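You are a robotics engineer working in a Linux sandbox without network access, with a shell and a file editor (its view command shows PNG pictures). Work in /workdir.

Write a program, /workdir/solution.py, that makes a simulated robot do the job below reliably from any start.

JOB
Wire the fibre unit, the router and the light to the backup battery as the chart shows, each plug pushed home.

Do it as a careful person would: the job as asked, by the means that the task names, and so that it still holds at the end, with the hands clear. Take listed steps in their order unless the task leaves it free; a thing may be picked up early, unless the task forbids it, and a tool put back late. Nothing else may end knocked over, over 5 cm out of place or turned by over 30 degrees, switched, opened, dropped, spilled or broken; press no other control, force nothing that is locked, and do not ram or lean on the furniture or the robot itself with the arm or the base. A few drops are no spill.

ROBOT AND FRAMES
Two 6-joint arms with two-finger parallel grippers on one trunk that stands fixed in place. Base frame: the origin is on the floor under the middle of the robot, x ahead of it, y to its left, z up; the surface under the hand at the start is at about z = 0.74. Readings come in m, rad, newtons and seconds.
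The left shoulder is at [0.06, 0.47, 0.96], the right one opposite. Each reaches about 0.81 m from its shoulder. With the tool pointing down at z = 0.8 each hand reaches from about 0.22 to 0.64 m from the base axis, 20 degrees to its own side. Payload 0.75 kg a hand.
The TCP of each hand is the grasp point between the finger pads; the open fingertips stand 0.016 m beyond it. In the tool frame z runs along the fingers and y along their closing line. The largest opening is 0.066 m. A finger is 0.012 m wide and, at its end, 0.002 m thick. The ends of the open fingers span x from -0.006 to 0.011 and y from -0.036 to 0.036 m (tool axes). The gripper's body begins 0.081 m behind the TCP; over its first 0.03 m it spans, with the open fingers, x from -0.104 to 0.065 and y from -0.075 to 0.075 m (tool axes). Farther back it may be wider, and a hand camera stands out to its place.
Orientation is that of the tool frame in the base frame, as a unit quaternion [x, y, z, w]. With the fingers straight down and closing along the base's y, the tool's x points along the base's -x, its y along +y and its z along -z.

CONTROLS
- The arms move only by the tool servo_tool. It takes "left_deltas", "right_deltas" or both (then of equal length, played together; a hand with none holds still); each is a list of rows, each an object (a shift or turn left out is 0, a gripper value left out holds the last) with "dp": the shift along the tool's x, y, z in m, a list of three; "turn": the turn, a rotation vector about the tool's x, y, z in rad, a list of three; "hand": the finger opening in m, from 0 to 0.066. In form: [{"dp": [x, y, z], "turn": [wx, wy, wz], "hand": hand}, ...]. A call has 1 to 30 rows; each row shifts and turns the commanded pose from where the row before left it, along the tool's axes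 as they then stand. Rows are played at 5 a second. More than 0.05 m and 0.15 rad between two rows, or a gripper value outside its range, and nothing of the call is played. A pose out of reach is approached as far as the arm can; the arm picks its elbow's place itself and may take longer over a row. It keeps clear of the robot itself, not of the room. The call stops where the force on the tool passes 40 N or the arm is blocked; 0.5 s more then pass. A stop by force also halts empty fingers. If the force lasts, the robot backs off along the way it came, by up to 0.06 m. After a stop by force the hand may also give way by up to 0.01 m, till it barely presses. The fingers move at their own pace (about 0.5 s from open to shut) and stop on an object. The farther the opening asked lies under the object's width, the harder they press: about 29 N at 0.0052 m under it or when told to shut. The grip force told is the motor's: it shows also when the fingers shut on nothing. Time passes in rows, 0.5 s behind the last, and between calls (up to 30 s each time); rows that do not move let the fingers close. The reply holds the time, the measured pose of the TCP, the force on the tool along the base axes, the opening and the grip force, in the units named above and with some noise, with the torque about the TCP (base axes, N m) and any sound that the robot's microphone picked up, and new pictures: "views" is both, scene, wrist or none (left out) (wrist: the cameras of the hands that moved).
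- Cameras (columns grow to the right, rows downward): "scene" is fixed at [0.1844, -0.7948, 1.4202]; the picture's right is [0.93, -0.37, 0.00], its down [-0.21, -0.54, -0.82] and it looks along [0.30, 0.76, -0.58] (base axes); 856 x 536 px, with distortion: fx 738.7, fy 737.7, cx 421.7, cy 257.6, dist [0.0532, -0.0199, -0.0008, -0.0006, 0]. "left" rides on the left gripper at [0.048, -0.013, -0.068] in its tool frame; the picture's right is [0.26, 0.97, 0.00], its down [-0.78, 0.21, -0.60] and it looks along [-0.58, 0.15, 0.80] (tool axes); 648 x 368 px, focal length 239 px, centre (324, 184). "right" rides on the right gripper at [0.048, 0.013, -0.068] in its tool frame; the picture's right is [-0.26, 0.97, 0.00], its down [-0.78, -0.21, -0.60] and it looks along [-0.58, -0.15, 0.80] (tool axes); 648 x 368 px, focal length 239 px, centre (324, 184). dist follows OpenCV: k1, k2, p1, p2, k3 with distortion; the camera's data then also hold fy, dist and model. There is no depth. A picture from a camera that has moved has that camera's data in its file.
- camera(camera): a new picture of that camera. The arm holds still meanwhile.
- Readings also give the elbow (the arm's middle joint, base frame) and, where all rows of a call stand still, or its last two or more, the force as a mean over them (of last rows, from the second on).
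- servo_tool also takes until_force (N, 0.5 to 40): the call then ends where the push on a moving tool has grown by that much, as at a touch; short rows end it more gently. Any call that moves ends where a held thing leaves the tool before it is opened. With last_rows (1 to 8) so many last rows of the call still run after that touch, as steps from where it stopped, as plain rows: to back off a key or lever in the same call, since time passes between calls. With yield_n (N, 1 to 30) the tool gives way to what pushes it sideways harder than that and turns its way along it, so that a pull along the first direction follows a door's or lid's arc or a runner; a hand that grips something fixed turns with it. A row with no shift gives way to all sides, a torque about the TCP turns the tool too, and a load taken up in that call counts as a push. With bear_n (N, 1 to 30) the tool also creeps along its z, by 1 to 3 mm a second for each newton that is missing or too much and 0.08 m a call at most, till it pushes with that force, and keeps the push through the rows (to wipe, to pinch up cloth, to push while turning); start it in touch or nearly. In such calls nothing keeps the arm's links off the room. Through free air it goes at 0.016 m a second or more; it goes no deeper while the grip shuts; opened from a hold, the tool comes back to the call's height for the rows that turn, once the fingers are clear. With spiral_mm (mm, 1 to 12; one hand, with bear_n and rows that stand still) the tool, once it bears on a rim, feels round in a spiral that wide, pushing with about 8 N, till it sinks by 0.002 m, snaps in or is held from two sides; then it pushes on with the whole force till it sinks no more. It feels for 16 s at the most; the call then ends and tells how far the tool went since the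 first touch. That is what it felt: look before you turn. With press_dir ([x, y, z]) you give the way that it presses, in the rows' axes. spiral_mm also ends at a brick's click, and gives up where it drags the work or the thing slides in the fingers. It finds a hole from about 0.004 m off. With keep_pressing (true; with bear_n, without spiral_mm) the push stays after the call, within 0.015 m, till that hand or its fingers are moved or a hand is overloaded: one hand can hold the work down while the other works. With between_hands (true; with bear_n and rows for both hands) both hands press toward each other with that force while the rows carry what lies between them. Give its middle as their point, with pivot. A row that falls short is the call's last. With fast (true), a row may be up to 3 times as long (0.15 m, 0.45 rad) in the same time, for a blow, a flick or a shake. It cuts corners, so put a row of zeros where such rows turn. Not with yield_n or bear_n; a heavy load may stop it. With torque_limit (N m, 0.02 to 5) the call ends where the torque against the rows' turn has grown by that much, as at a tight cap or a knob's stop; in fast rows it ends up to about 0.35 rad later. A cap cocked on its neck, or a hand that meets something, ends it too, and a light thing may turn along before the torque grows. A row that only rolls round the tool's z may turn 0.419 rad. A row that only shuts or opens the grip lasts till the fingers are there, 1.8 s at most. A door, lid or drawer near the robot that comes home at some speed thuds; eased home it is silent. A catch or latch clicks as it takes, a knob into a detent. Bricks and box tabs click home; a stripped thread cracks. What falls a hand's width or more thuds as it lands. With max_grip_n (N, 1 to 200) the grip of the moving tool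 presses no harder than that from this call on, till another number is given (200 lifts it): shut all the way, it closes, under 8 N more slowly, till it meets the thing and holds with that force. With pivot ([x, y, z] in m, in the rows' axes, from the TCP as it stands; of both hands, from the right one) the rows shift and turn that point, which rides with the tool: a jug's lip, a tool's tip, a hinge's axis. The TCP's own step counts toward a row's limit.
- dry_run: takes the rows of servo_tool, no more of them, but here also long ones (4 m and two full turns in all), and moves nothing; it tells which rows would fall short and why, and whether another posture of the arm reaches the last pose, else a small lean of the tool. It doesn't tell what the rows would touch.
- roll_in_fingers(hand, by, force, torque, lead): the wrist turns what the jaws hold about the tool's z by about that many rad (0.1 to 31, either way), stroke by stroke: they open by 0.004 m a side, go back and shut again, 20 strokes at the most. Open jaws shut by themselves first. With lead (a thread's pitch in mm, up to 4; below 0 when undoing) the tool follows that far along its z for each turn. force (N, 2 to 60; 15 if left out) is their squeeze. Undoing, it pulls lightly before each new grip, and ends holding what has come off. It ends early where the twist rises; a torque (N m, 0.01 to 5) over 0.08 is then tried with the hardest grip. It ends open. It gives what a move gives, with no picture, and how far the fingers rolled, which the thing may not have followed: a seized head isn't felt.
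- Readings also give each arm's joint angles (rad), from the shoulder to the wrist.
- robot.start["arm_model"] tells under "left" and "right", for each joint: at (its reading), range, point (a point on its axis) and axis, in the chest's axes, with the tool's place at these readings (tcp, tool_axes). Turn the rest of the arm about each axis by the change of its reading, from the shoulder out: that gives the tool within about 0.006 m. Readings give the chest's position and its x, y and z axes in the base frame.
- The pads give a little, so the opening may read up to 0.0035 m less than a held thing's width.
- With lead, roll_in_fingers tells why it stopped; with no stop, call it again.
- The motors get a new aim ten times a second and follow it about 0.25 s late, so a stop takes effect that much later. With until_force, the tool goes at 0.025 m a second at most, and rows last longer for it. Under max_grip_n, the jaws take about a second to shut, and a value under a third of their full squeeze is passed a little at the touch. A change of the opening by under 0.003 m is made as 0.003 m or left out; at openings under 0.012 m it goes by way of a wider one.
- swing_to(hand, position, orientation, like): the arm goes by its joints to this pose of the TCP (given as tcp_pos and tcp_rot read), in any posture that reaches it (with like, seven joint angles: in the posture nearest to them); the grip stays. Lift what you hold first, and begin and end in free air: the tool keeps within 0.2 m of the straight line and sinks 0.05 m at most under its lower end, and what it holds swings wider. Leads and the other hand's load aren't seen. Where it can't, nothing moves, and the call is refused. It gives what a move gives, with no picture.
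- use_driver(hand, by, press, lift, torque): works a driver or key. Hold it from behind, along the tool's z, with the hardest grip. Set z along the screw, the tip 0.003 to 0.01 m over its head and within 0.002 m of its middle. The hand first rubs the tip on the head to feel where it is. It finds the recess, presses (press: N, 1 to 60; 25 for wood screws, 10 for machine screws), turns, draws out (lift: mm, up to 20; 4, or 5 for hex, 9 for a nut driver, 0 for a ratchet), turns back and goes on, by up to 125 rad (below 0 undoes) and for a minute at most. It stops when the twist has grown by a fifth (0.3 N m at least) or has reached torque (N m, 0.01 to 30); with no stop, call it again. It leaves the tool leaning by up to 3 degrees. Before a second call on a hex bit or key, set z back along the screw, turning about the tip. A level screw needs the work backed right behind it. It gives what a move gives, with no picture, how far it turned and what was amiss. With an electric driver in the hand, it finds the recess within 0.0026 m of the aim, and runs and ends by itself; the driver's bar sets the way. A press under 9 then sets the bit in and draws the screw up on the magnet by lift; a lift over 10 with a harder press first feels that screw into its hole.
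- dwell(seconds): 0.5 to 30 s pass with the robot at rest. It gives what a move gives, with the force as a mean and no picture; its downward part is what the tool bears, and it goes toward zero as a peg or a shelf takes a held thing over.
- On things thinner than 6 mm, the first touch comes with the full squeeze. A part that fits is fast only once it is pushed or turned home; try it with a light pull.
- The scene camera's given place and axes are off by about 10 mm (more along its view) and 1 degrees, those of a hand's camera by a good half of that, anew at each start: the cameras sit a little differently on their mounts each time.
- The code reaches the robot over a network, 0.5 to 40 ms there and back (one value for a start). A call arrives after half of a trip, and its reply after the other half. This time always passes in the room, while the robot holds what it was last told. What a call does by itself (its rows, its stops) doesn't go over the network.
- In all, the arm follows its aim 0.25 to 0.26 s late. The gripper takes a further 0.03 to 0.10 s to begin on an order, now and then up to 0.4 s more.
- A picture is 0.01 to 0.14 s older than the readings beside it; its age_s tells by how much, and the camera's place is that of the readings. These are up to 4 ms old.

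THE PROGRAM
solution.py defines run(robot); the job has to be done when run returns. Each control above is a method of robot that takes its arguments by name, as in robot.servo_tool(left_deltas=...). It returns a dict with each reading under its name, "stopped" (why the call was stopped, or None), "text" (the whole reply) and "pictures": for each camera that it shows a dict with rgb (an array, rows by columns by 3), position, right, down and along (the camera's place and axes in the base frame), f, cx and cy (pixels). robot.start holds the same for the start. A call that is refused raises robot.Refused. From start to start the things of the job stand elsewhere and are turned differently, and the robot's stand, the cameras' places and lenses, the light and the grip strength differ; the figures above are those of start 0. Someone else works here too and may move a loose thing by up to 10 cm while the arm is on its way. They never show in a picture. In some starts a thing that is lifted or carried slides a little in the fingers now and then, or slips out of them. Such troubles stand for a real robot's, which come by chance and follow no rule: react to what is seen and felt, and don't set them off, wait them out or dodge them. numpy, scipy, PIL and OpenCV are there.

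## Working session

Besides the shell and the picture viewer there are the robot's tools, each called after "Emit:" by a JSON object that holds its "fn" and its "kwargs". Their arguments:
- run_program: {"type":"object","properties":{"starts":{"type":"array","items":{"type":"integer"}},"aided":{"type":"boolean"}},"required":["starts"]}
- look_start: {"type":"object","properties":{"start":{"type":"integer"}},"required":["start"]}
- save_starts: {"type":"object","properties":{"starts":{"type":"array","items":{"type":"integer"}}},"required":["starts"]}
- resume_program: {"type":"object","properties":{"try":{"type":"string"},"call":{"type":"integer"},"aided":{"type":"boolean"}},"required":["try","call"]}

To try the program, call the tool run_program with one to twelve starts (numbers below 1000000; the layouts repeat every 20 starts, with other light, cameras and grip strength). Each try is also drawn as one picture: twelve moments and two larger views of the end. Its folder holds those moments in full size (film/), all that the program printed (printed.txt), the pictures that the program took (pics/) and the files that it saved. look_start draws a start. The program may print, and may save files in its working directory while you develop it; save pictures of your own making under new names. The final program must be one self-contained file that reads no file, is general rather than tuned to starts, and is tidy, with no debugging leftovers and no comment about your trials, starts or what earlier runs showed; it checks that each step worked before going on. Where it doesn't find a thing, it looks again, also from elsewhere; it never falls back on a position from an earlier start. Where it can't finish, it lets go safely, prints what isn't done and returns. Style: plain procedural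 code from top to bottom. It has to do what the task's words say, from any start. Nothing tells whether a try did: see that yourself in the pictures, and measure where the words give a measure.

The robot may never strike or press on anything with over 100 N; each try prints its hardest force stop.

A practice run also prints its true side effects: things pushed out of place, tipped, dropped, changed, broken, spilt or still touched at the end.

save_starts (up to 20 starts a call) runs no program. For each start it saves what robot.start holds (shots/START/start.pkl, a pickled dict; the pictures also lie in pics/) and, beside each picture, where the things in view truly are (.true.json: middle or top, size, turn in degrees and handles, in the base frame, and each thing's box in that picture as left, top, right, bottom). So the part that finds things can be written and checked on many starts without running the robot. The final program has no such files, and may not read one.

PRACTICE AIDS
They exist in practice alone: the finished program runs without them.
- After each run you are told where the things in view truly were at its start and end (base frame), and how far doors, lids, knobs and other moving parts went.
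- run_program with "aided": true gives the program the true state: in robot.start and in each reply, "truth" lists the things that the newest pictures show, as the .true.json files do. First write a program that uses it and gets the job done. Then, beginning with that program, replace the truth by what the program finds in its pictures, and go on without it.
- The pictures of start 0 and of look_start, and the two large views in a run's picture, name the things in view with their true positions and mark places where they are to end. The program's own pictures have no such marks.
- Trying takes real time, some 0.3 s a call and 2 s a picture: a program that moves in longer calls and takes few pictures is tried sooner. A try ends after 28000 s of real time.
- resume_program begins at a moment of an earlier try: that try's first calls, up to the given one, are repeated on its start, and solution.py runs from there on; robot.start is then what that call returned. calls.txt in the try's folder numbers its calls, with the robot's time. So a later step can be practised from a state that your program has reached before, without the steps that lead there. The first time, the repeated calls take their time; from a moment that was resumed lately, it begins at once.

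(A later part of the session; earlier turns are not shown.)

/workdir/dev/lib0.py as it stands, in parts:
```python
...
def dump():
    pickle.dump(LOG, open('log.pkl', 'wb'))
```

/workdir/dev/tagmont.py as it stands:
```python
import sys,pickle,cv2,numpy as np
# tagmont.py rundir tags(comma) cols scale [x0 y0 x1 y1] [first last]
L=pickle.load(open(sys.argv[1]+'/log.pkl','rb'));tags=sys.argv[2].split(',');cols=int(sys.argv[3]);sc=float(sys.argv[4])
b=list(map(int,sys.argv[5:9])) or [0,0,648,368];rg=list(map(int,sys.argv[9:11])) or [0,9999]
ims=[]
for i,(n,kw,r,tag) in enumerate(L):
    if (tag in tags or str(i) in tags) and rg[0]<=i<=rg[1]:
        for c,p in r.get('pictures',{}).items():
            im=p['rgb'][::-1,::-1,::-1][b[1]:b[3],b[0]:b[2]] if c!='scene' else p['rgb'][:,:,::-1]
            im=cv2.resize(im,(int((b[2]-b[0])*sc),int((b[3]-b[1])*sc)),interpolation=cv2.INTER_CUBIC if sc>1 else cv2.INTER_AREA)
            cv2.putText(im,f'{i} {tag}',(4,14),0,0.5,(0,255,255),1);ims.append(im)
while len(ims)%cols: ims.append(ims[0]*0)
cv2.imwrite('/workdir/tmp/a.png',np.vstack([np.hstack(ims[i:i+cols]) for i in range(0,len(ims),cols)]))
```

View /workdir/tmp/a.png

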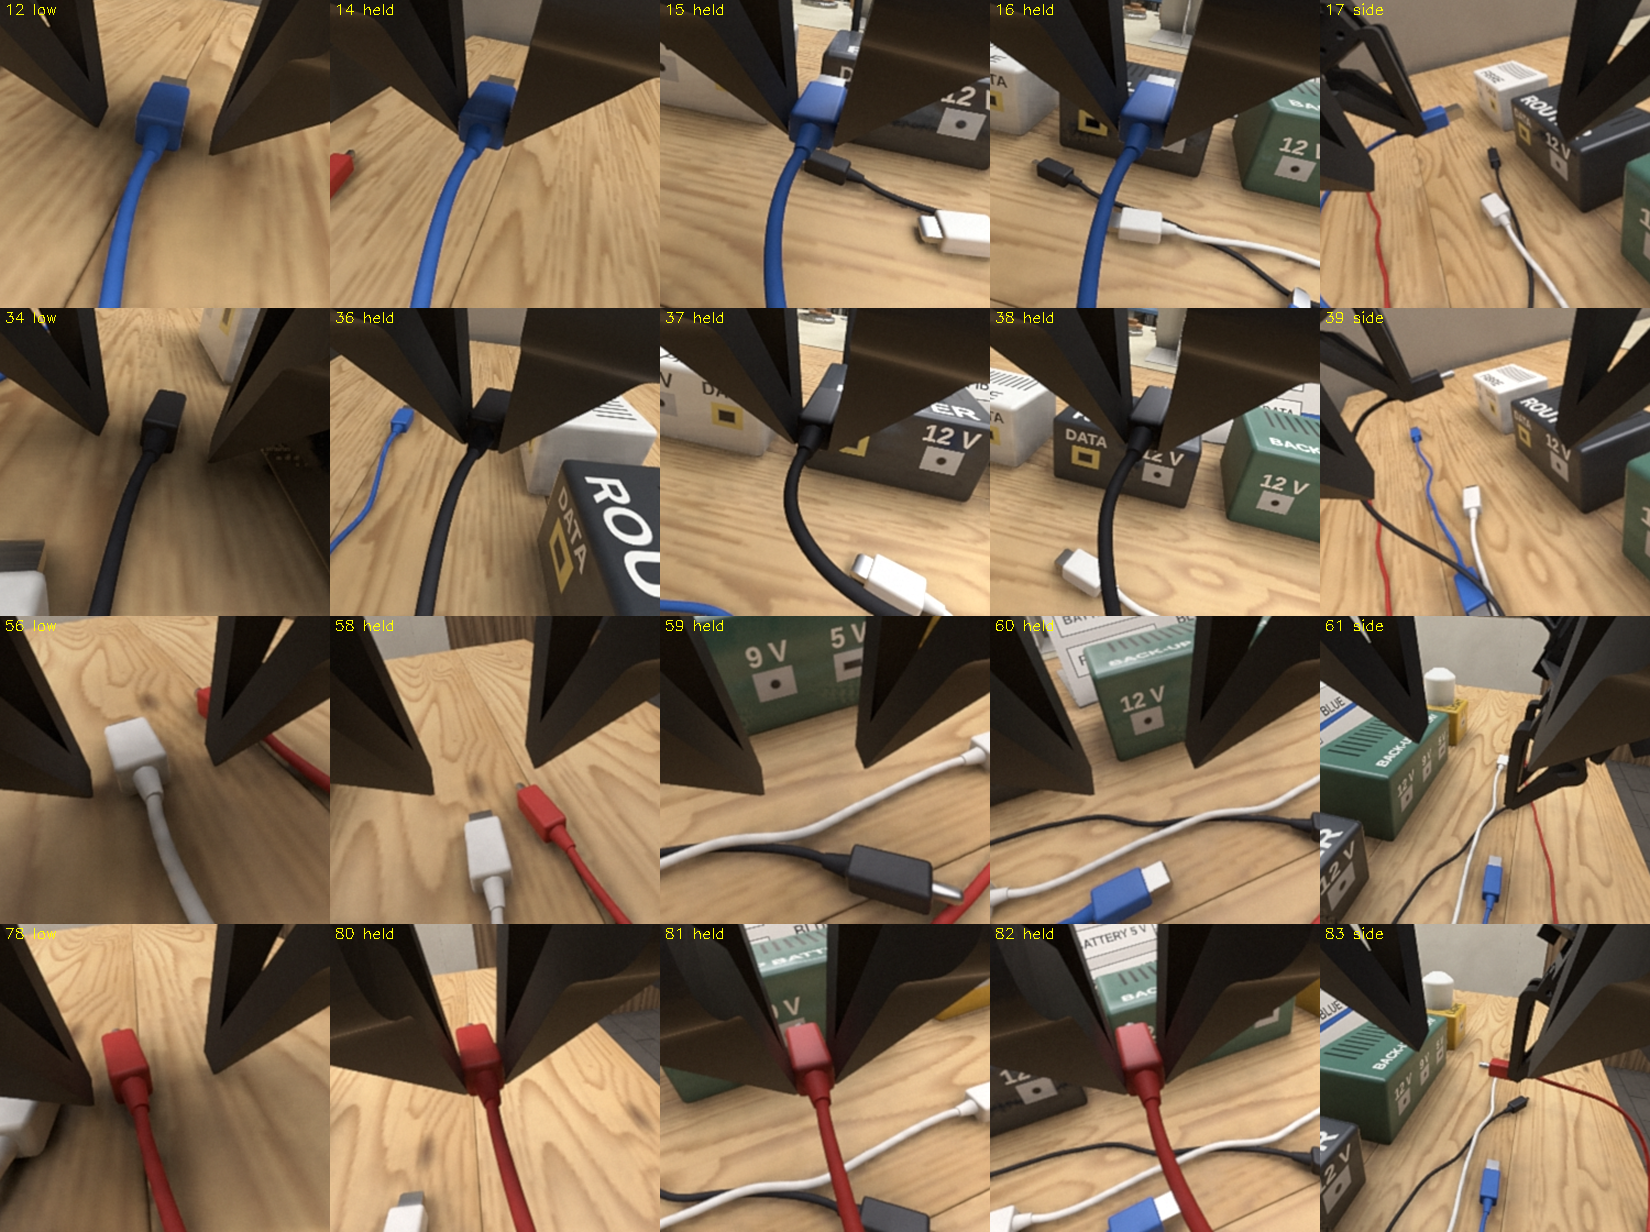

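```bash
cd /workdir/runs/004_start0; cat > /workdir/tmp/a4.py <<'E'
import sys; sys.path.insert(0,'/workdir/dev')
from geo import *
L=pickle.load(open('log.pkl','rb'))
for rg,col,h in((range(12,18),'blue','left'),(range(34,40),'black','left'),(range(78,84),'red','right')):
    for i in rg:
        r=L[i][2]
        if h+'_tcp_pos' not in r: continue
        p=np.array(r[h+'_tcp_pos']);R=Rot.from_quat(r[h+'_tcp_rot']).as_matrix()
        for t in r['truth']:
            if t['name']==col+' plug' and np.linalg.norm(t['centre']-p)<.05: print(i,col,'in tool',((t['centre']-p)@R*1e3).round(1),'yaw',t['yaw'],'tilt',t['tilt'],t['foot_top_z'],'tool tilt',np.degrees(np.arcsin(-R[2,0])).round(1))
print(L[11][2]['text'][:600])
E
python3 /workdir/tmp/a4.py; python3 /workdir/dev/tagmont.py . 17,39,83,15,37,81 3 3.5 234 98 394 258
```

```text
13 blue in tool [ 1.8  2.5 14.6] yaw 4.0 tilt 90 [0.74, 0.753] tool tilt 24.9
14 blue in tool [ 1.7  2.  14.8] yaw 5.0 tilt 91 [0.811, 0.825] tool tilt 26.1
15 blue in tool [  0.4 -10.3  11.4] yaw -91.0 tilt 94 [0.801, 0.818] tool tilt 26.1
16 blue in tool [-0.7 -9.9 11.5] yaw -91.0 tilt 95 [0.844, 0.861] tool tilt 26.9
17 blue in tool [ -0.8 -10.4  10.7] yaw -92.0 tilt 95 [0.844, 0.861] tool tilt 26.9
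35 black in tool [ 0.8 -0.1 14. ] yaw -15.0 tilt 90 [0.74, 0.754] tool tilt 25.1
36 black in tool [-0.1 -0.1 15. ] yaw -14.0 tilt 91 [0.834, 0.848] tool tilt 25.9
37 black in tool [ -2.2 -10.4  11.6] yaw -93.0 tilt 93 [0.827, 0.843] tool tilt 26.1
38 black in tool [-3.1 -9.8 11.6] yaw -94.0 tilt 97 [0.872, 0.892] tool tilt 27.1
39 black in tool [ -2.7 -10.3  11.9] yaw -94.0 tilt 97 [0.872, 0.892] tool tilt 27.2
79 red in tool [ 3.7 -4.5 15. ] yaw -174.0 tilt 90 [0.74, 0.753] tool tilt 26.3
80 red in tool [ 3.7 -4.3 15.1] yaw -174.0 tilt 91 [0.823, 0.837] tool tilt 26.9
81 red in tool [ 0.   5.7 11.8] yaw -95.0 tilt 89 [0.813, 0.827] tool tilt 22.9
82 red in tool [ 0.6  6.3 12.3] yaw -94.0 tilt 89 [0.849, 0.864] tool tilt 23.9
83 red in tool [ 0.2  5.7 11.3] yaw -94.0 tilt 89 [0.849, 0.864] tool tilt 23.9
clock: 16.4
left_tcp_pos: [0.3813, 0.2525, 0.7608]
left_tcp_rot: [0.719, -0.661, -0.157, -0.147]
left_contact_force: [-2.1, -0.2, 5.2]
left_mean force: [-12.12, 8.12, 36.93]
left_torque: [-0.26, 0.05, -0.12]
left_grip_width: 0.0406
left_grip_force: 1.7
left_joint angles: [0.744, 0.679, 0.0, 1.686, -0.323, 1.124, 2.59]
left_elbow: [0.233, 0.311, 1.1559]
right_tcp_pos: [0.2986, -0.3298, 0.9985]
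right_tcp_rot: [0.002, 1.0, -0.003, -0.005]
right_contact_force: [-0.9, -0.2, -0.9]
right_mean force: [2.89, 3.21, -0.44]
right_torque: [0.14, -0.01, -0.03]
right_grip_width: 0.0659
right_grip_force: 0.0
```

View /workdir/tmp/a.png

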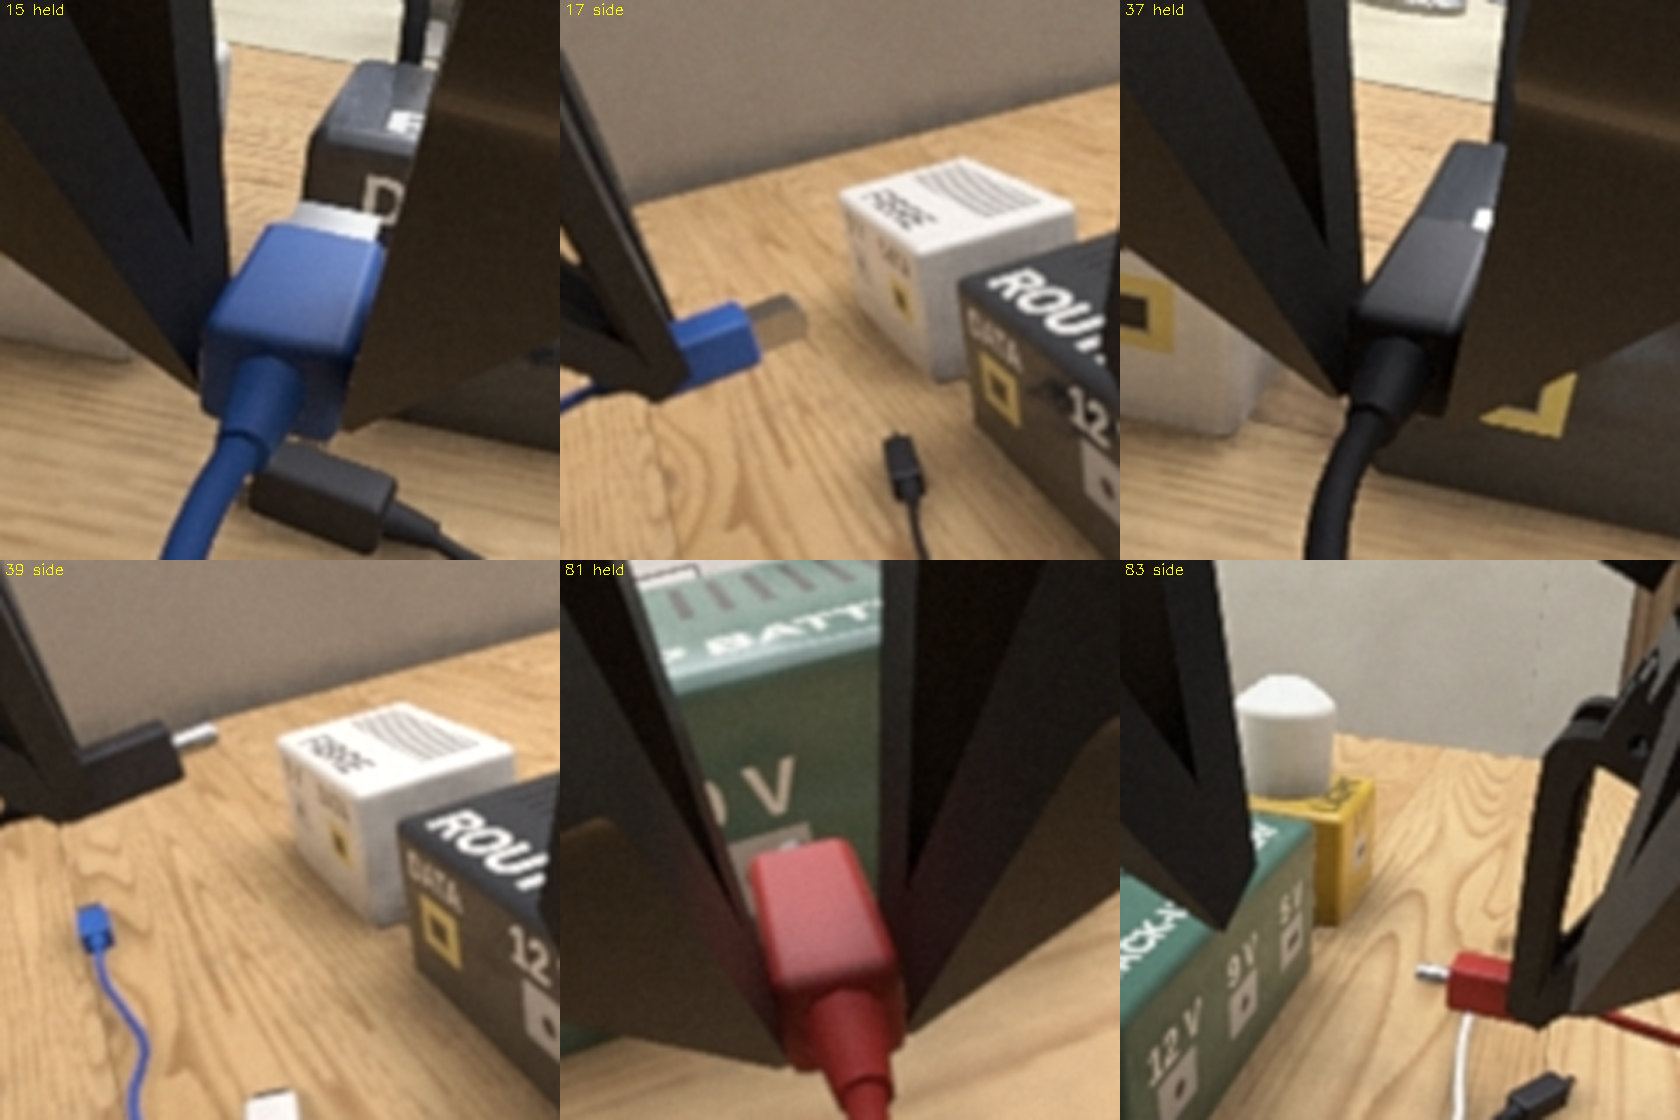

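```bash
cd /workdir
cat > tmp/a5.py <<'E'
import pickle,cv2,numpy as np
L=pickle.load(open('runs/003_start14/log.pkl','rb'));L4=pickle.load(open('runs/004_start0/log.pkl','rb'))
ims=[r['pictures']['left']['rgb'] for n,kw,r,t in L if t=='fing' and 'left' in r['pictures']]
ims=[ims[4],ims[1],ims[2],L4[37][2]['pictures']['left']['rgb']]
o=[]
for im in ims:
    im=(255*(im[:,:,::-1]/255.)**.55).astype(np.uint8);im=cv2.resize(im,None,fx=1.4,fy=1.4,interpolation=cv2.INTER_CUBIC)
    for u in range(0,648,50):cv2.putText(im,str(u),(int(u*1.4),10),0,.35,(0,0,255),1);cv2.line(im,(int(u*1.4),0),(int(u*1.4),15),(0,0,255))
    for v in range(0,368,50):cv2.putText(im,str(v),(0,int(v*1.4)),0,.35,(0,0,255),1);cv2.line(im,(0,int(v*1.4)),(15,int(v*1.4)),(0,0,255))
    o.append(im)
cv2.imwrite('tmp/a.png',np.vstack([np.hstack(o[:2]),np.hstack(o[2:])]))
E
python3 tmp/a5.py
```

```text
(no output)
```

View /workdir/tmp/a.png

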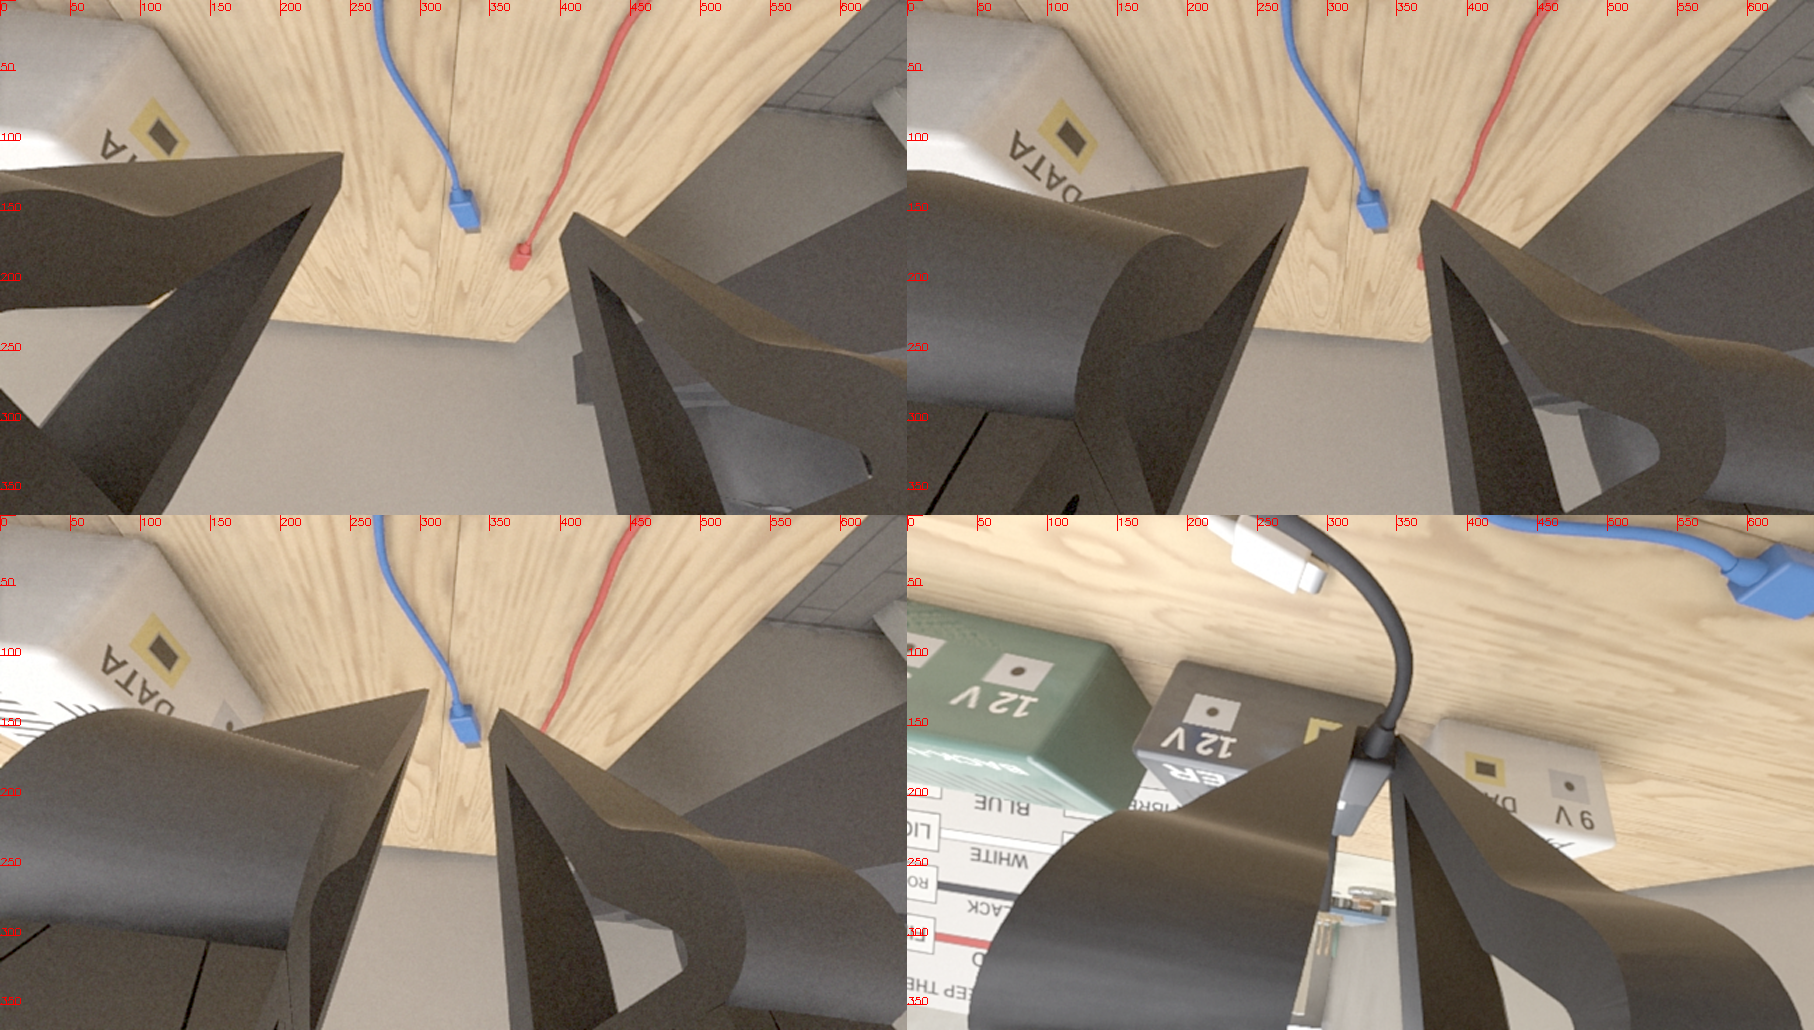

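```bash
cd /workdir; cat > dev/v_core.py <<'E'
import itertools

import cv2
import numpy as np
from scipy.spatial.transform import Rotation

# ---------------------------------------------------------------- geometry

def unit(v):
    return v / np.linalg.norm(v, axis=-1, keepdims=True)


def frame(position=(0, 0, 0), turn=(0, 0, 0)):
    """A pose as a 4 x 4 matrix; turn is a rotation vector or a matrix."""
    pose = np.eye(4)
    turn = np.asarray(turn, float)
    pose[:3, :3] = (Rotation.from_rotvec(turn) if turn.ndim == 1 else Rotation.from_matrix(turn)).as_matrix()
    pose[:3, 3] = position
    return pose


def inv(pose):
    return np.linalg.inv(pose)


def carry(pose, points):
    """Points taken through one pose, or through each of a stack of poses."""
    return np.asarray(points, float) @ np.swapaxes(pose[..., :3, :3], -1, -2) + (
        pose[:3, 3] if pose.ndim == 2 else pose[:, None, :3, 3])


def twist(step):
    """The pose, or the stack of poses, given by a shift and a rotation vector."""
    step = np.asarray(step, float)
    pose = np.zeros(step.shape[:-1] + (4, 4))
    pose[..., :3, :3] = Rotation.from_rotvec(step[..., 3:]).as_matrix()
    pose[..., :3, 3] = step[..., :3]
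    pose[..., 3, 3] = 1
    return pose


def untwist(pose):
    return np.r_[pose[:3, 3], Rotation.from_matrix(pose[:3, :3]).as_rotvec()]


def box(xs, ys, zs, radius=0.0):
    """A convex part: the corners of a box and the radius by which they are rounded."""
    inner = [(min(s) + radius, max(s) - radius) for s in (xs, ys, zs)]
    return np.unique(np.array(list(itertools.product(*inner)), float), axis=0), radius


def disc(x, radius, y=0.0, z=0.0):
    a = np.arange(12) * np.pi / 6
    return np.c_[np.full(12, x), y + radius * np.cos(a), z + radius * np.sin(a)]


def rim(eye, part):
    """The edges of a convex part that form its outline from eye, with their outward normals."""
    corners, radius = part
    rays = corners - eye
    ahead = unit(unit(rays).mean(0))
    across = np.linalg.svd(ahead[None])[2][1:]
    flat = rays @ across.T / np.maximum(rays @ ahead, 1e-4)[:, None]
    across_out = np.sign(np.cross(across[0], across[1]) @ ahead)
    first = corners[cv2.convexHull(flat.astype(np.float32) * 1000, returnPoints=False).ravel()]
    second = np.roll(first, -1, 0)
    out = across_out * unit(np.cross(second - first, first - eye))
    return first + out * radius, second + out * radius, out


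def covered(eye, part, points, margin=0.0):
    """Which points lie, as seen from eye, within a part's outline widened by margin (rad)."""
    first, second, out = rim(eye, part)
    rays = unit(points - eye)
    inside = (rays @ unit(np.cross(second - eye, first - eye)).T
              * np.sign(np.sum(np.cross(second - eye, first - eye) * out, 1)) < margin).all(-1)
    centre = unit(part[0].mean(0) - eye)
    spread = np.arccos(np.clip(unit(np.r_[first, second] - eye) @ centre, -1, 1)).max()
    return inside & (rays @ centre > np.cos(spread + max(margin, 0) + 0.01))


def outline(eye, part, spacing, contrast=(0, 0, 0), weight=1.0, behind=()):
    """Rows of point, outward normal, expected colour step and weight along a part's visible outline."""
    rows = []
    for a, b, out in zip(*rim(eye, part)):
        length = np.linalg.norm(np.cross(unit(a - eye), unit(b - eye)))
        count = max(1, min(int(length / spacing), 14))
        for t in (np.arange(count) + 0.75) / (count + 0.5):
            rows.append(np.r_[a + t * (b - a), out, contrast, weight * min(1.0, length / spacing)])
    rows = np.array(rows)
    for other in behind:
        rows = rows[~covered(eye, other, rows[:, :3], 0.006)]
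    return rows


# ---------------------------------------------------------------- pictures

def project(view, points):
    """Pixels of points given in the camera's frame; what lies behind it falls off the picture."""
    depth = points[..., 2:]
    pixels = points[..., :2] / np.maximum(depth, 1e-3) * view['f'] + view['centre']
    return np.where(depth > 0.02, pixels, -99.0)


def sample(image, pixels):
    flat = pixels.reshape(-1, 2).astype(np.float32)
    padded = np.r_[flat, np.zeros((-len(flat) % 512 + 512, 2), np.float32)].reshape(-1, 512, 2)
    values = cv2.remap(image, padded, None, cv2.INTER_LINEAR, borderMode=cv2.BORDER_CONSTANT)
    return values.reshape(padded.size // 2, -1)[:len(flat)].reshape(pixels.shape[:-1] + image.shape[2:])


def find_edges(view, pose, rows, reach):
    """For each outline row: where the picture has that edge, its normal there, and whether it was in view."""
    pixels = project(view, carry(pose, rows[:, :3]))
    eye = inv(pose)[:3, 3]
    along = project(view, carry(pose, rows[:, :3] + 1e-4 * np.cross(rows[:, 3:6], unit(rows[:, :3] - eye)))) - pixels
    along = along / (np.linalg.norm(along, axis=1, keepdims=True) + 1e-9)
    normal = along[:, ::-1] * (1, -1)
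    outward = project(view, carry(pose, rows[:, :3] + 1e-4 * rows[:, 3:6])) - pixels
    normal *= np.sign(np.sum(normal * outward, 1))[:, None]
    steps = np.arange(-2 * reach - 2, 2 * reach + 2.1, 0.5)
    lines = pixels[:, None] + normal[:, None] * steps[:, None]
    colours = sum(sample(view['rgb'], lines + along[:, None] * side) for side in (-1, 0, 1)) / 3
    clear = sample(view['clear'], lines) > 0.99
    change = colours[:, :-2] - colours[:, 2:]
    strength = np.linalg.norm(change, axis=2)
    expected = np.einsum('nsc,nc->ns', change, rows[:, 6:9])
    known = np.abs(rows[:, 6:9]).sum(1, keepdims=True) > 0
    strength = np.where(known, np.maximum(expected, 0) / (np.linalg.norm(rows[:, 6:9], axis=1, keepdims=True) + 1e-9), strength)
    peak = (strength[:, 1:-1] >= strength[:, 2:]) & (strength[:, 1:-1] > strength[:, :-2]) & clear[:, :-4] & clear[:, 4:]
    best = 1 + (np.sqrt(strength[:, 1:-1]) * peak * np.exp(-0.5 * (steps[2:-2] / reach) ** 2)).argmax(1)
    index = np.arange(len(rows))
    before, at, after = (strength[index, best + k] for k in (-1, 0, 1))
    offset = steps[best + 1] + np.clip(0.25 * (before - after) / np.minimum(before - 2 * at + after, -1e-6), -0.5, 0.5)
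    seen = sample(view['clear'], pixels) > 0.99
    sure = seen * peak[index, best - 1] * np.clip((at - 1.5) / 5, 0, 1)
    return pixels + normal * offset[:, None], normal, seen, sure


def fit_outline(view, prior, spread, outlines, reaches, start=None, pivot=(0, 0, 0)):
    """Fit a thing's pose in the camera's frame to the picture's edges.

    spread is how far the pose may lie from prior, along and about the thing's axes at pivot.
    Gives the pose, the share of the outline in view that lies on an edge, how much of it is in view,
    and the information that the edges gave.
    """
    pose = prior if start is None else start
    shift = frame(pivot)
    stiffness = np.diag(1 / np.square(spread)) if np.ndim(spread) == 1 else np.linalg.inv(spread)
    for reach in reaches:
        rows = outlines(inv(pose)[:3, 3])
        found, normal, seen, sure = find_edges(view, pose, rows, reach)
        for _ in range(4):
            points = carry(pose, rows[:, :3])
            miss = np.sum((project(view, points) - found) * normal, 1)
            depth = np.maximum(points[:, 2:], 0.02)
            pull = view['f'] / depth * np.c_[normal, -np.sum(normal * points[:, :2], 1, keepdims=True) / depth]
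            pull = pull @ pose[:3, :3]
            slope = np.c_[pull, np.cross(rows[:, :3] - pivot, pull)]
            weight = rows[:, 9] * sure / (1 + (miss / (0.35 * reach)) ** 2) / (0.5 * reach) ** 2
            information = slope.T @ (weight[:, None] * slope)
            away = untwist(inv(prior @ shift) @ pose @ shift)
            step = -np.linalg.solve(information + stiffness, slope.T @ (weight * miss) + stiffness @ away)
            pose = pose @ shift @ twist(step) @ inv(shift)
    amount = np.sum(rows[:, 9] * seen)
    share = np.sum(rows[:, 9] * (sure > 0.2) * (np.abs(miss) < 1.0)) / (amount + 1e-9)
    return dict(pose=pose, share=share, amount=amount, information=information)


def search_pose(score, prior, spread, pivot=(0, 0, 0), rounds=10, count=200, caution=0.003):
    """The pose near prior that scores best, by sampling ever closer round the best samples."""
    random = np.random.default_rng(0)
    shift = frame(pivot)
    root = np.diag(spread) if np.ndim(spread) == 1 else np.linalg.cholesky(spread)
    mean, cover = np.zeros(6), np.eye(6)
    for _ in range(rounds):
        steps = random.multivariate_normal(mean, cover, count)
        scores = score(prior @ shift @ twist(steps @ root.T) @ inv(shift)) - caution * np.sum(steps ** 2, 1)
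        best = steps[np.argsort(-scores)[:count // 8]]
        mean, cover = best.mean(0), 0.7 * np.cov(best.T) + 0.3 * cover
    return prior @ shift @ twist(root @ mean) @ inv(shift)
E
cat > dev/fing.py <<'E'
import sys,pickle; sys.path.insert(0,'/workdir/dev')
from v_core import *
np.set_printoptions(precision=4, suppress=True, linewidth=200)
def tcp(r,h): return frame(r[h+'_tcp_pos'],Rotation.from_quat(r[h+'_tcp_rot']).as_matrix())
def campose(p): return frame(p['position'],np.array([p['right'],p['down'],p['along']]).T)
def mkview(p):
    return dict(rgb=cv2.GaussianBlur(p['rgb'].astype(np.float32),(0,0),.6),f=p['f'],centre=np.array([p['cx'],p['cy']])-.5,clear=np.pad(np.ones((364,644),np.float32),2))
S=[pickle.load(open(f'/workdir/shots/{i}/start.pkl','rb')) for i in range(20)]
NOM={h:twist(np.mean([untwist(inv(tcp(s,h))@campose(s['pictures'][h])) for s in S],0)) for h in('left','right')}
# xf xr z y0 thick | xf xr thick at z=-.03
M0=np.array([-.006,.006,.016,0,.002,-.016,.018,.016])
def fingers(m,w):
    o=[]
    for s in(-1,1):
        c=[(x,s*(w/2+m[3]+y),z) for xs,ys,z in(((m[0],m[1]),(0,m[4]),m[2]),((m[5],m[6]),(0,m[7]),-.03)) for x in xs for y in ys]
        o.append((np.array(c),0.))
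    return o
def outl(m,w,eye):
    F=fingers(m,w);r=np.vstack([outline(eye,f,.015,(-1,-1,-1)) for f in F]);return r[r[:,2]>-.018]
if __name__=='__main__':
    for h in NOM:print(h,untwist(NOM[h]))
    G=[]
    for st in(0,1,4,14):
        L=pickle.load(open(f'/workdir/runs/003_start{st}/log.pkl','rb'))
        for h in NOM:
            G.append([h,[(mkview(r['pictures'][h]),r[h+'_grip_width']) for n,kw,r,t in L if t=='fing' and h in r['pictures'] and r[h+'_grip_width']>.01]])
    for s in S[5:14]:
        for h in NOM:G.append([h,[(mkview(s['pictures'][h]),s[h+'_grip_width'])]])
    m=M0.copy()
    for g in G:
        h,V=g;eye=NOM[h][:3,3]
        def score(P):
            t=0
            for v,w in V:
                r=outl(m,w,eye);im=cv2.GaussianBlur(np.log(v['rgb'].mean(2)+20),(0,0),1.5)
                t=t+np.clip(sample(im,project(v,carry(P,r[:,:3]+.0015*r[:,3:6])))-sample(im,project(v,carry(P,r[:,:3]-.0015*r[:,3:6]))),-1,1).mean(1)
            return t/len(V)
        g.append(search_pose(score,inv(NOM[h]),[.004]*3+[.01]*3,eye))
    for it,reach in enumerate([8,8,6,6,4,4,3,2,2,1.5,1.5,1.5]):
        n=len(m);A=np.zeros((n+6*len(G),)*2);b=np.zeros(len(A));rs=[]
        for k,(h,V,P) in enumerate(G):
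            sh=frame(NOM[h][:3,3]);ix=np.r_[np.arange(n),n+6*k+np.arange(6)];eye=inv(P)[:3,3]
            for v,w in V:
                r=outl(m,w,eye);q,nn,seen,sure=find_edges(v,P,r,reach)
                # express points as combination of vertices
                Vt=np.vstack([f[0] for f in fingers(m,w)]);W=np.zeros((len(r),16))
                prs=[(i,j) for i in range(16) for j in range(i) if i//8==j//8]
                for a,pt in enumerate(r[:,:3]):
                    i,j=min(prs,key=lambda e:np.linalg.norm(pt-Vt[e[0]])+np.linalg.norm(pt-Vt[e[1]])-np.linalg.norm(Vt[e[0]]-Vt[e[1]]));t=np.linalg.norm(pt-Vt[i])/np.linalg.norm(Vt[i]-Vt[j]);W[a,i]=1-t;W[a,j]=t
                f=lambda x:((project(v,carry(P@sh@twist(x[n:])@inv(sh),W@np.vstack([f[0] for f in fingers(m+x[:n],w)])))-q)*nn).sum(1)
                e=f(np.zeros(n+6));J=np.array([(f(d*1e-6)-e)/1e-6 for d in np.eye(n+6)]).T;wt=sure/(1+(e/(.35*reach))**2)/(.5*reach)**2
                A[np.ix_(ix,ix)]+=J.T@(wt[:,None]*J);b[ix]+=J.T@(wt*e);rs.append(np.median(np.abs(e)))
            sg=1/np.square([.004]*3+[.008]*3);A[ix[n:],ix[n:]]+=sg;b[ix[n:]]+=sg*untwist(inv(inv(NOM[h])@sh)@P@sh)
        A[np.arange(n),np.arange(n)]+=1/.003**2
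        x=-np.linalg.solve(A,b);m+=x[:n]
        for k,g in enumerate(G):sh=frame(NOM[g[0]][:3,3]);g[2]=g[2]@sh@twist(x[n+6*k:n+6*k+6])@inv(sh)
        print(it,(m*1e3).round(2),np.median(rs).round(2),np.max(rs).round(2))
    E=np.array([untwist(inv(inv(NOM[h])@frame(NOM[h][:3,3]))@P@frame(NOM[h][:3,3])) for h,V,P in G])*([1e3]*3+[57.3]*3);print(E[:8].round(2),E.mean(0),E.std(0))
    pickle.dump((m,[g[2] for g in G]),open('/workdir/tmp/fing.pkl','wb'))
E
cd dev; time python3 fing.py
```

```text
left [ 0.0473 -0.0128 -0.0673 -0.5442 -0.4183  1.2644]
right [ 0.0473  0.0126 -0.0679 -0.4482 -0.5828  1.7593]
0 [ -2.53   7.45  17.12   0.57   1.29 -11.83  18.22  18.97] 1.9 2.48
1 [ -2.4    7.79  18.07   0.77   0.89 -11.17  18.25  19.82] 0.46 0.86
2 [ -2.44   7.79  18.32   0.81   0.87 -11.05  18.36  19.65] 0.39 0.86
3 [ -2.47   7.78  18.36   0.82   0.87 -10.98  18.4   19.57] 0.35 0.76
4 [ -2.47   7.77  18.36   0.8    0.92 -10.95  18.48  19.3 ] 0.35 0.78
5 [ -2.46   7.78  18.33   0.79   0.94 -10.91  18.5   19.22] 0.31 0.71
6 [ -2.44   7.78  18.29   0.76   1.   -10.88  18.52  19.15] 0.32 0.64
7 [ -2.4    7.79  18.21   0.71   1.08 -10.85  18.52  19.14] 0.3 0.53
8 [ -2.36   7.82  18.14   0.68   1.11 -10.83  18.5   19.2 ] 0.28 0.48
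9 [ -2.31   7.84  18.05   0.64   1.16 -10.81  18.48  19.3 ] 0.27 0.49
10 [ -2.27   7.87  17.98   0.61   1.19 -10.79  18.45  19.39] 0.25 0.42
11 [ -2.22   7.89  17.92   0.58   1.21 -10.78  18.44  19.46] 0.24 0.42
[[-3.    2.52 -1.79 -0.62 -0.51  0.02]
 [ 2.85  6.48 -2.1   0.29  0.07 -0.15]
 [ 0.2   0.27 -1.11 -0.99  0.21  0.01]
 [-4.07  1.09  4.85  0.34  0.45 -0.16]
 [ 0.27  0.45  4.35 -0.33  0.04 -0.71]
 [-4.76  0.73  4.15  0.65 -0.31 -0.23]
 [ 2.3  -0.63  2.66 -0.6  -0.04  0.08]
 [-1.12 -2.55 -0.43  0.66 -0.85  0.13]] [ 0.0043  0.4408 -0.0025 -0.0296  0.0081 -0.121 ] [3.6704 3.3823 4.6504 0.7351 0.3583 0.2949]
real	0m22.905s
user	0m21.794s
sys	0m0.477s
```

```bash
cd /workdir/dev; cat > fing2.py <<'E'
from fing import *
from scipy.optimize import minimize
m,PP=pickle.load(open('/workdir/tmp/fing.pkl','rb'))
G=[];k=0
for st in(0,1,4,14):
    L=pickle.load(open(f'/workdir/runs/003_start{st}/log.pkl','rb'))
    for h in NOM:
        G+=[(r['pictures'][h],r[h+'_grip_width'],PP[k]) for n,kw,r,t in L if t=='fing' and h in r['pictures'] and r[h+'_grip_width']>.01];k+=1
def parts(x,w):
    o=fingers(m,w);a=np.arange(12)*np.pi/6
    for s in(-1,1):
        c=[(x[0]+x[2]*np.cos(t),s*(w/2+y),x[1]+x[2]*np.sin(t)) for t in a for y in(0,x[3])]+[(xx,s*(w/2+y),z) for xx,z in((-.0108,-.03),(-.019,-.075)) for y in(.0005,.02)]
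        o.append((np.array(c),0.))
    return o
def mask(x,p,w,P,st=4,mg=0):
    u,v=np.meshgrid(np.arange(0,648,st),np.arange(0,368,st));d=np.stack([(u-323.5)/238.6,(v-183.5)/238.6,u*0+1],-1).reshape(-1,3);Q=inv(P);pts=carry(Q,d)
    return np.any([covered(Q[:3,3],f,pts,mg) for f in parts(x,w)],0).reshape(u.shape)
def cost(x):
    c=0
    for p,w,P in G[2::4]+G[1::8]:
        M=mask(x,p,w,P,5);g=p['rgb'][::5,::5].astype(float);g=g[...,0];dark=g<85;wood=(g>130)
        c+=(M&wood).sum()+(~M&dark)[15:,:].sum()*1.0
    return c
x=np.array([.024,-.056,.012,.022]);s=minimize(cost,x,method='Nelder-Mead',options=dict(maxfev=150,initial_simplex=x+np.r_[np.zeros((1,4)),np.eye(4)*.003]));print(s.x,s.fun,cost(x));x=s.x
o=[]
for p,w,P in [G[i] for i in(2,6,9,14,19,26)]:
    im=(255*(p['rgb'][:,:,::-1]/255.)**.6).astype(np.uint8).copy();M=mask(x,p,w,P,1).astype(np.uint8);im[(cv2.dilate(M,np.ones((3,3)))-M)>0]=(0,255,0);o.append(im)
cv2.imwrite('/workdir/tmp/a.png',np.vstack([np.hstack(o[i:i+2]) for i in(0,2,4)]))
E
time python3 fing2.py
```

```text
[ 0.0197 -0.0533  0.0136  0.0199] 17777.0 19347.0
real	0m7.113s
user	0m7.014s
sys	0m0.208s
```

View /workdir/tmp/a.png

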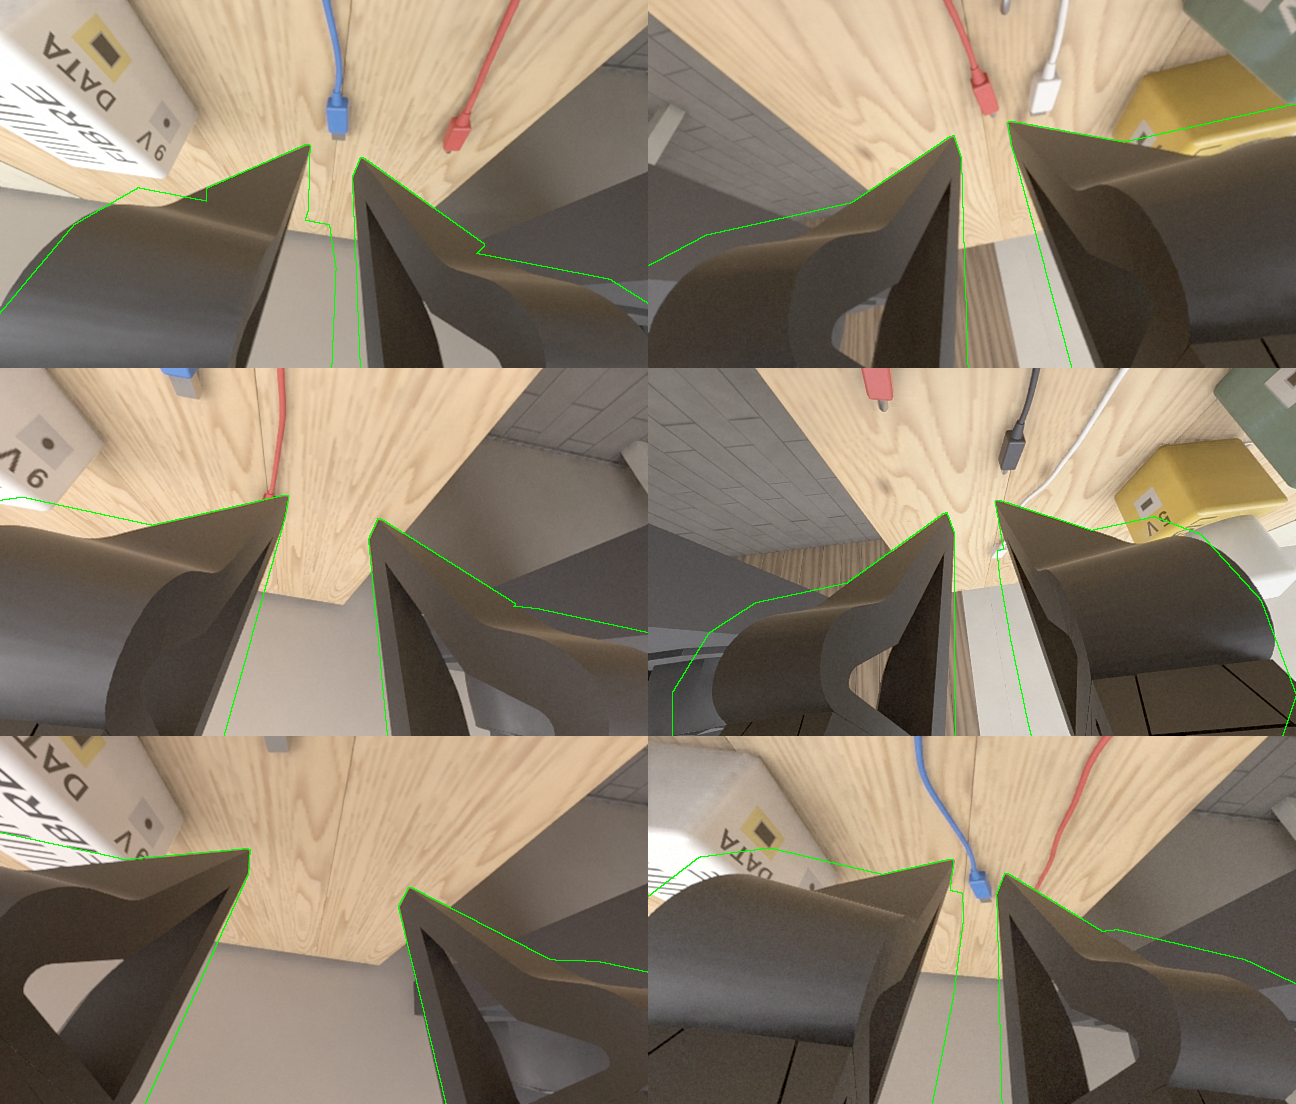

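```bash
cd /workdir/dev; python3 - <<'E'
s=open('fing.py').read()
s=s.replace("M0=np.array([-.006,.006,.016,0,.002,-.016,.018,.016])","M0=np.array([-.0022,.0079,.018,0,.0012,-.0108,.0184,.0195,.002,.003,.018,0.0])")
s=s.replace("c=[(x,s*(w/2+m[3]+y),z) for xs,ys,z in(((m[0],m[1]),(0,m[4]),m[2]),((m[5],m[6]),(0,m[7]),-.03)) for x in xs for y in ys]",
"c=[(x,s*(w/2+m[3]+y),z) for x,y,z in((m[0],m[11],m[10]),(m[0],m[4],m[10]),(m[1],0,m[2]),(m[1],m[4],m[2]),(m[5],m[8],-.03),(m[5],m[7],-.03),(m[6],m[9],-.03),(m[6],m[7],-.03))]")
s=s.replace("r[:,2]>-.018]","r[:,2]>-.02]").replace("[8,8,6,6,4,4,3,2,2,1.5,1.5,1.5]","[8,8,6,6,4,4,3,3,2,2,2,1.5,1.5,1.5,1,1,1,1,1,1]").replace("+=1/.003**2","+=1/.01**2")
open('fing.py','w').write(s)
s=open('fing2.py').read()
s=s.replace("for t in a for y in(0,x[3])]+[(xx,s*(w/2+y),z) for xx,z in((-.0108,-.03),(-.019,-.075)) for y in(.0005,.02)]","for t in a for y in(x[4],x[3])]+[(xx,s*(w/2+y),z) for xx,z,y0 in((m[5],-.03,m[8]),(m[5]-.008,-.075,2*m[8])) for y in(y0,.02)]")
s=s.replace("x=np.array([.024,-.056,.012,.022])","x=np.array([.02,-.055,.012,.02,.006])").replace("np.zeros((1,4)),np.eye(4)","np.zeros((1,5)),np.eye(5)")
s=s.replace("M=mask(x,p,w,P,5);g=p['rgb'][::5,::5].astype(float);g=g[...,0];dark=g<85;wood=(g>130)","M=mask(x,p,w,P,5);g=p['rgb'][::5,::5].astype(float);g=g[...,0];dark=g<55;wood=(g>100)").replace("G[2::4]+G[1::8]","G[1::4]+G[2::4]").replace("maxfev=150","maxfev=300").replace(".sum()*1.0",".sum()*1.0+.3*M.sum()")
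open('fing2.py','w').write(s)
E
python3 fing.py | tail -12; python3 fing2.py
```

```text
16 [ -1.19   8.54  16.42   0.11   1.52 -18.07  17.86  21.81   4.53   3.76  16.09  -0.14] 0.08 0.19
17 [ -1.19   8.54  16.42   0.11   1.52 -18.07  17.86  21.8    4.52   3.76  16.1   -0.15] 0.08 0.2
18 [ -1.19   8.54  16.42   0.11   1.52 -18.07  17.87  21.8    4.53   3.76  16.09  -0.14] 0.08 0.19
19 [ -1.19   8.54  16.42   0.11   1.52 -18.07  17.87  21.8    4.52   3.76  16.09  -0.14] 0.08 0.19
[[-3.44  3.39 -2.14 -0.08 -0.15  0.24]
 [ 2.76  5.56 -1.93 -0.18  0.07 -0.38]
 [-0.08  1.11 -1.33 -0.49  0.43  0.22]
 [-4.55  0.89  4.73  0.16  0.75 -0.15]
 [ 0.25  1.5   4.18  0.28  0.08 -0.43]
 [-5.17  0.2   4.04  0.33 -0.05 -0.34]
 [ 2.31  0.25  2.64 -0.09 -0.07  0.3 ]
 [-1.3  -3.67 -0.62  0.01 -0.7  -0.16]] [-0.      0.4142  0.     -0.0268 -0.0001 -0.1372] [3.8409 3.0163 4.6744 0.2575 0.3451 0.401 ]
[ 0.0181 -0.0528  0.0116  0.0238  0.0071] 27747.799999999996 28081.600000000002
```

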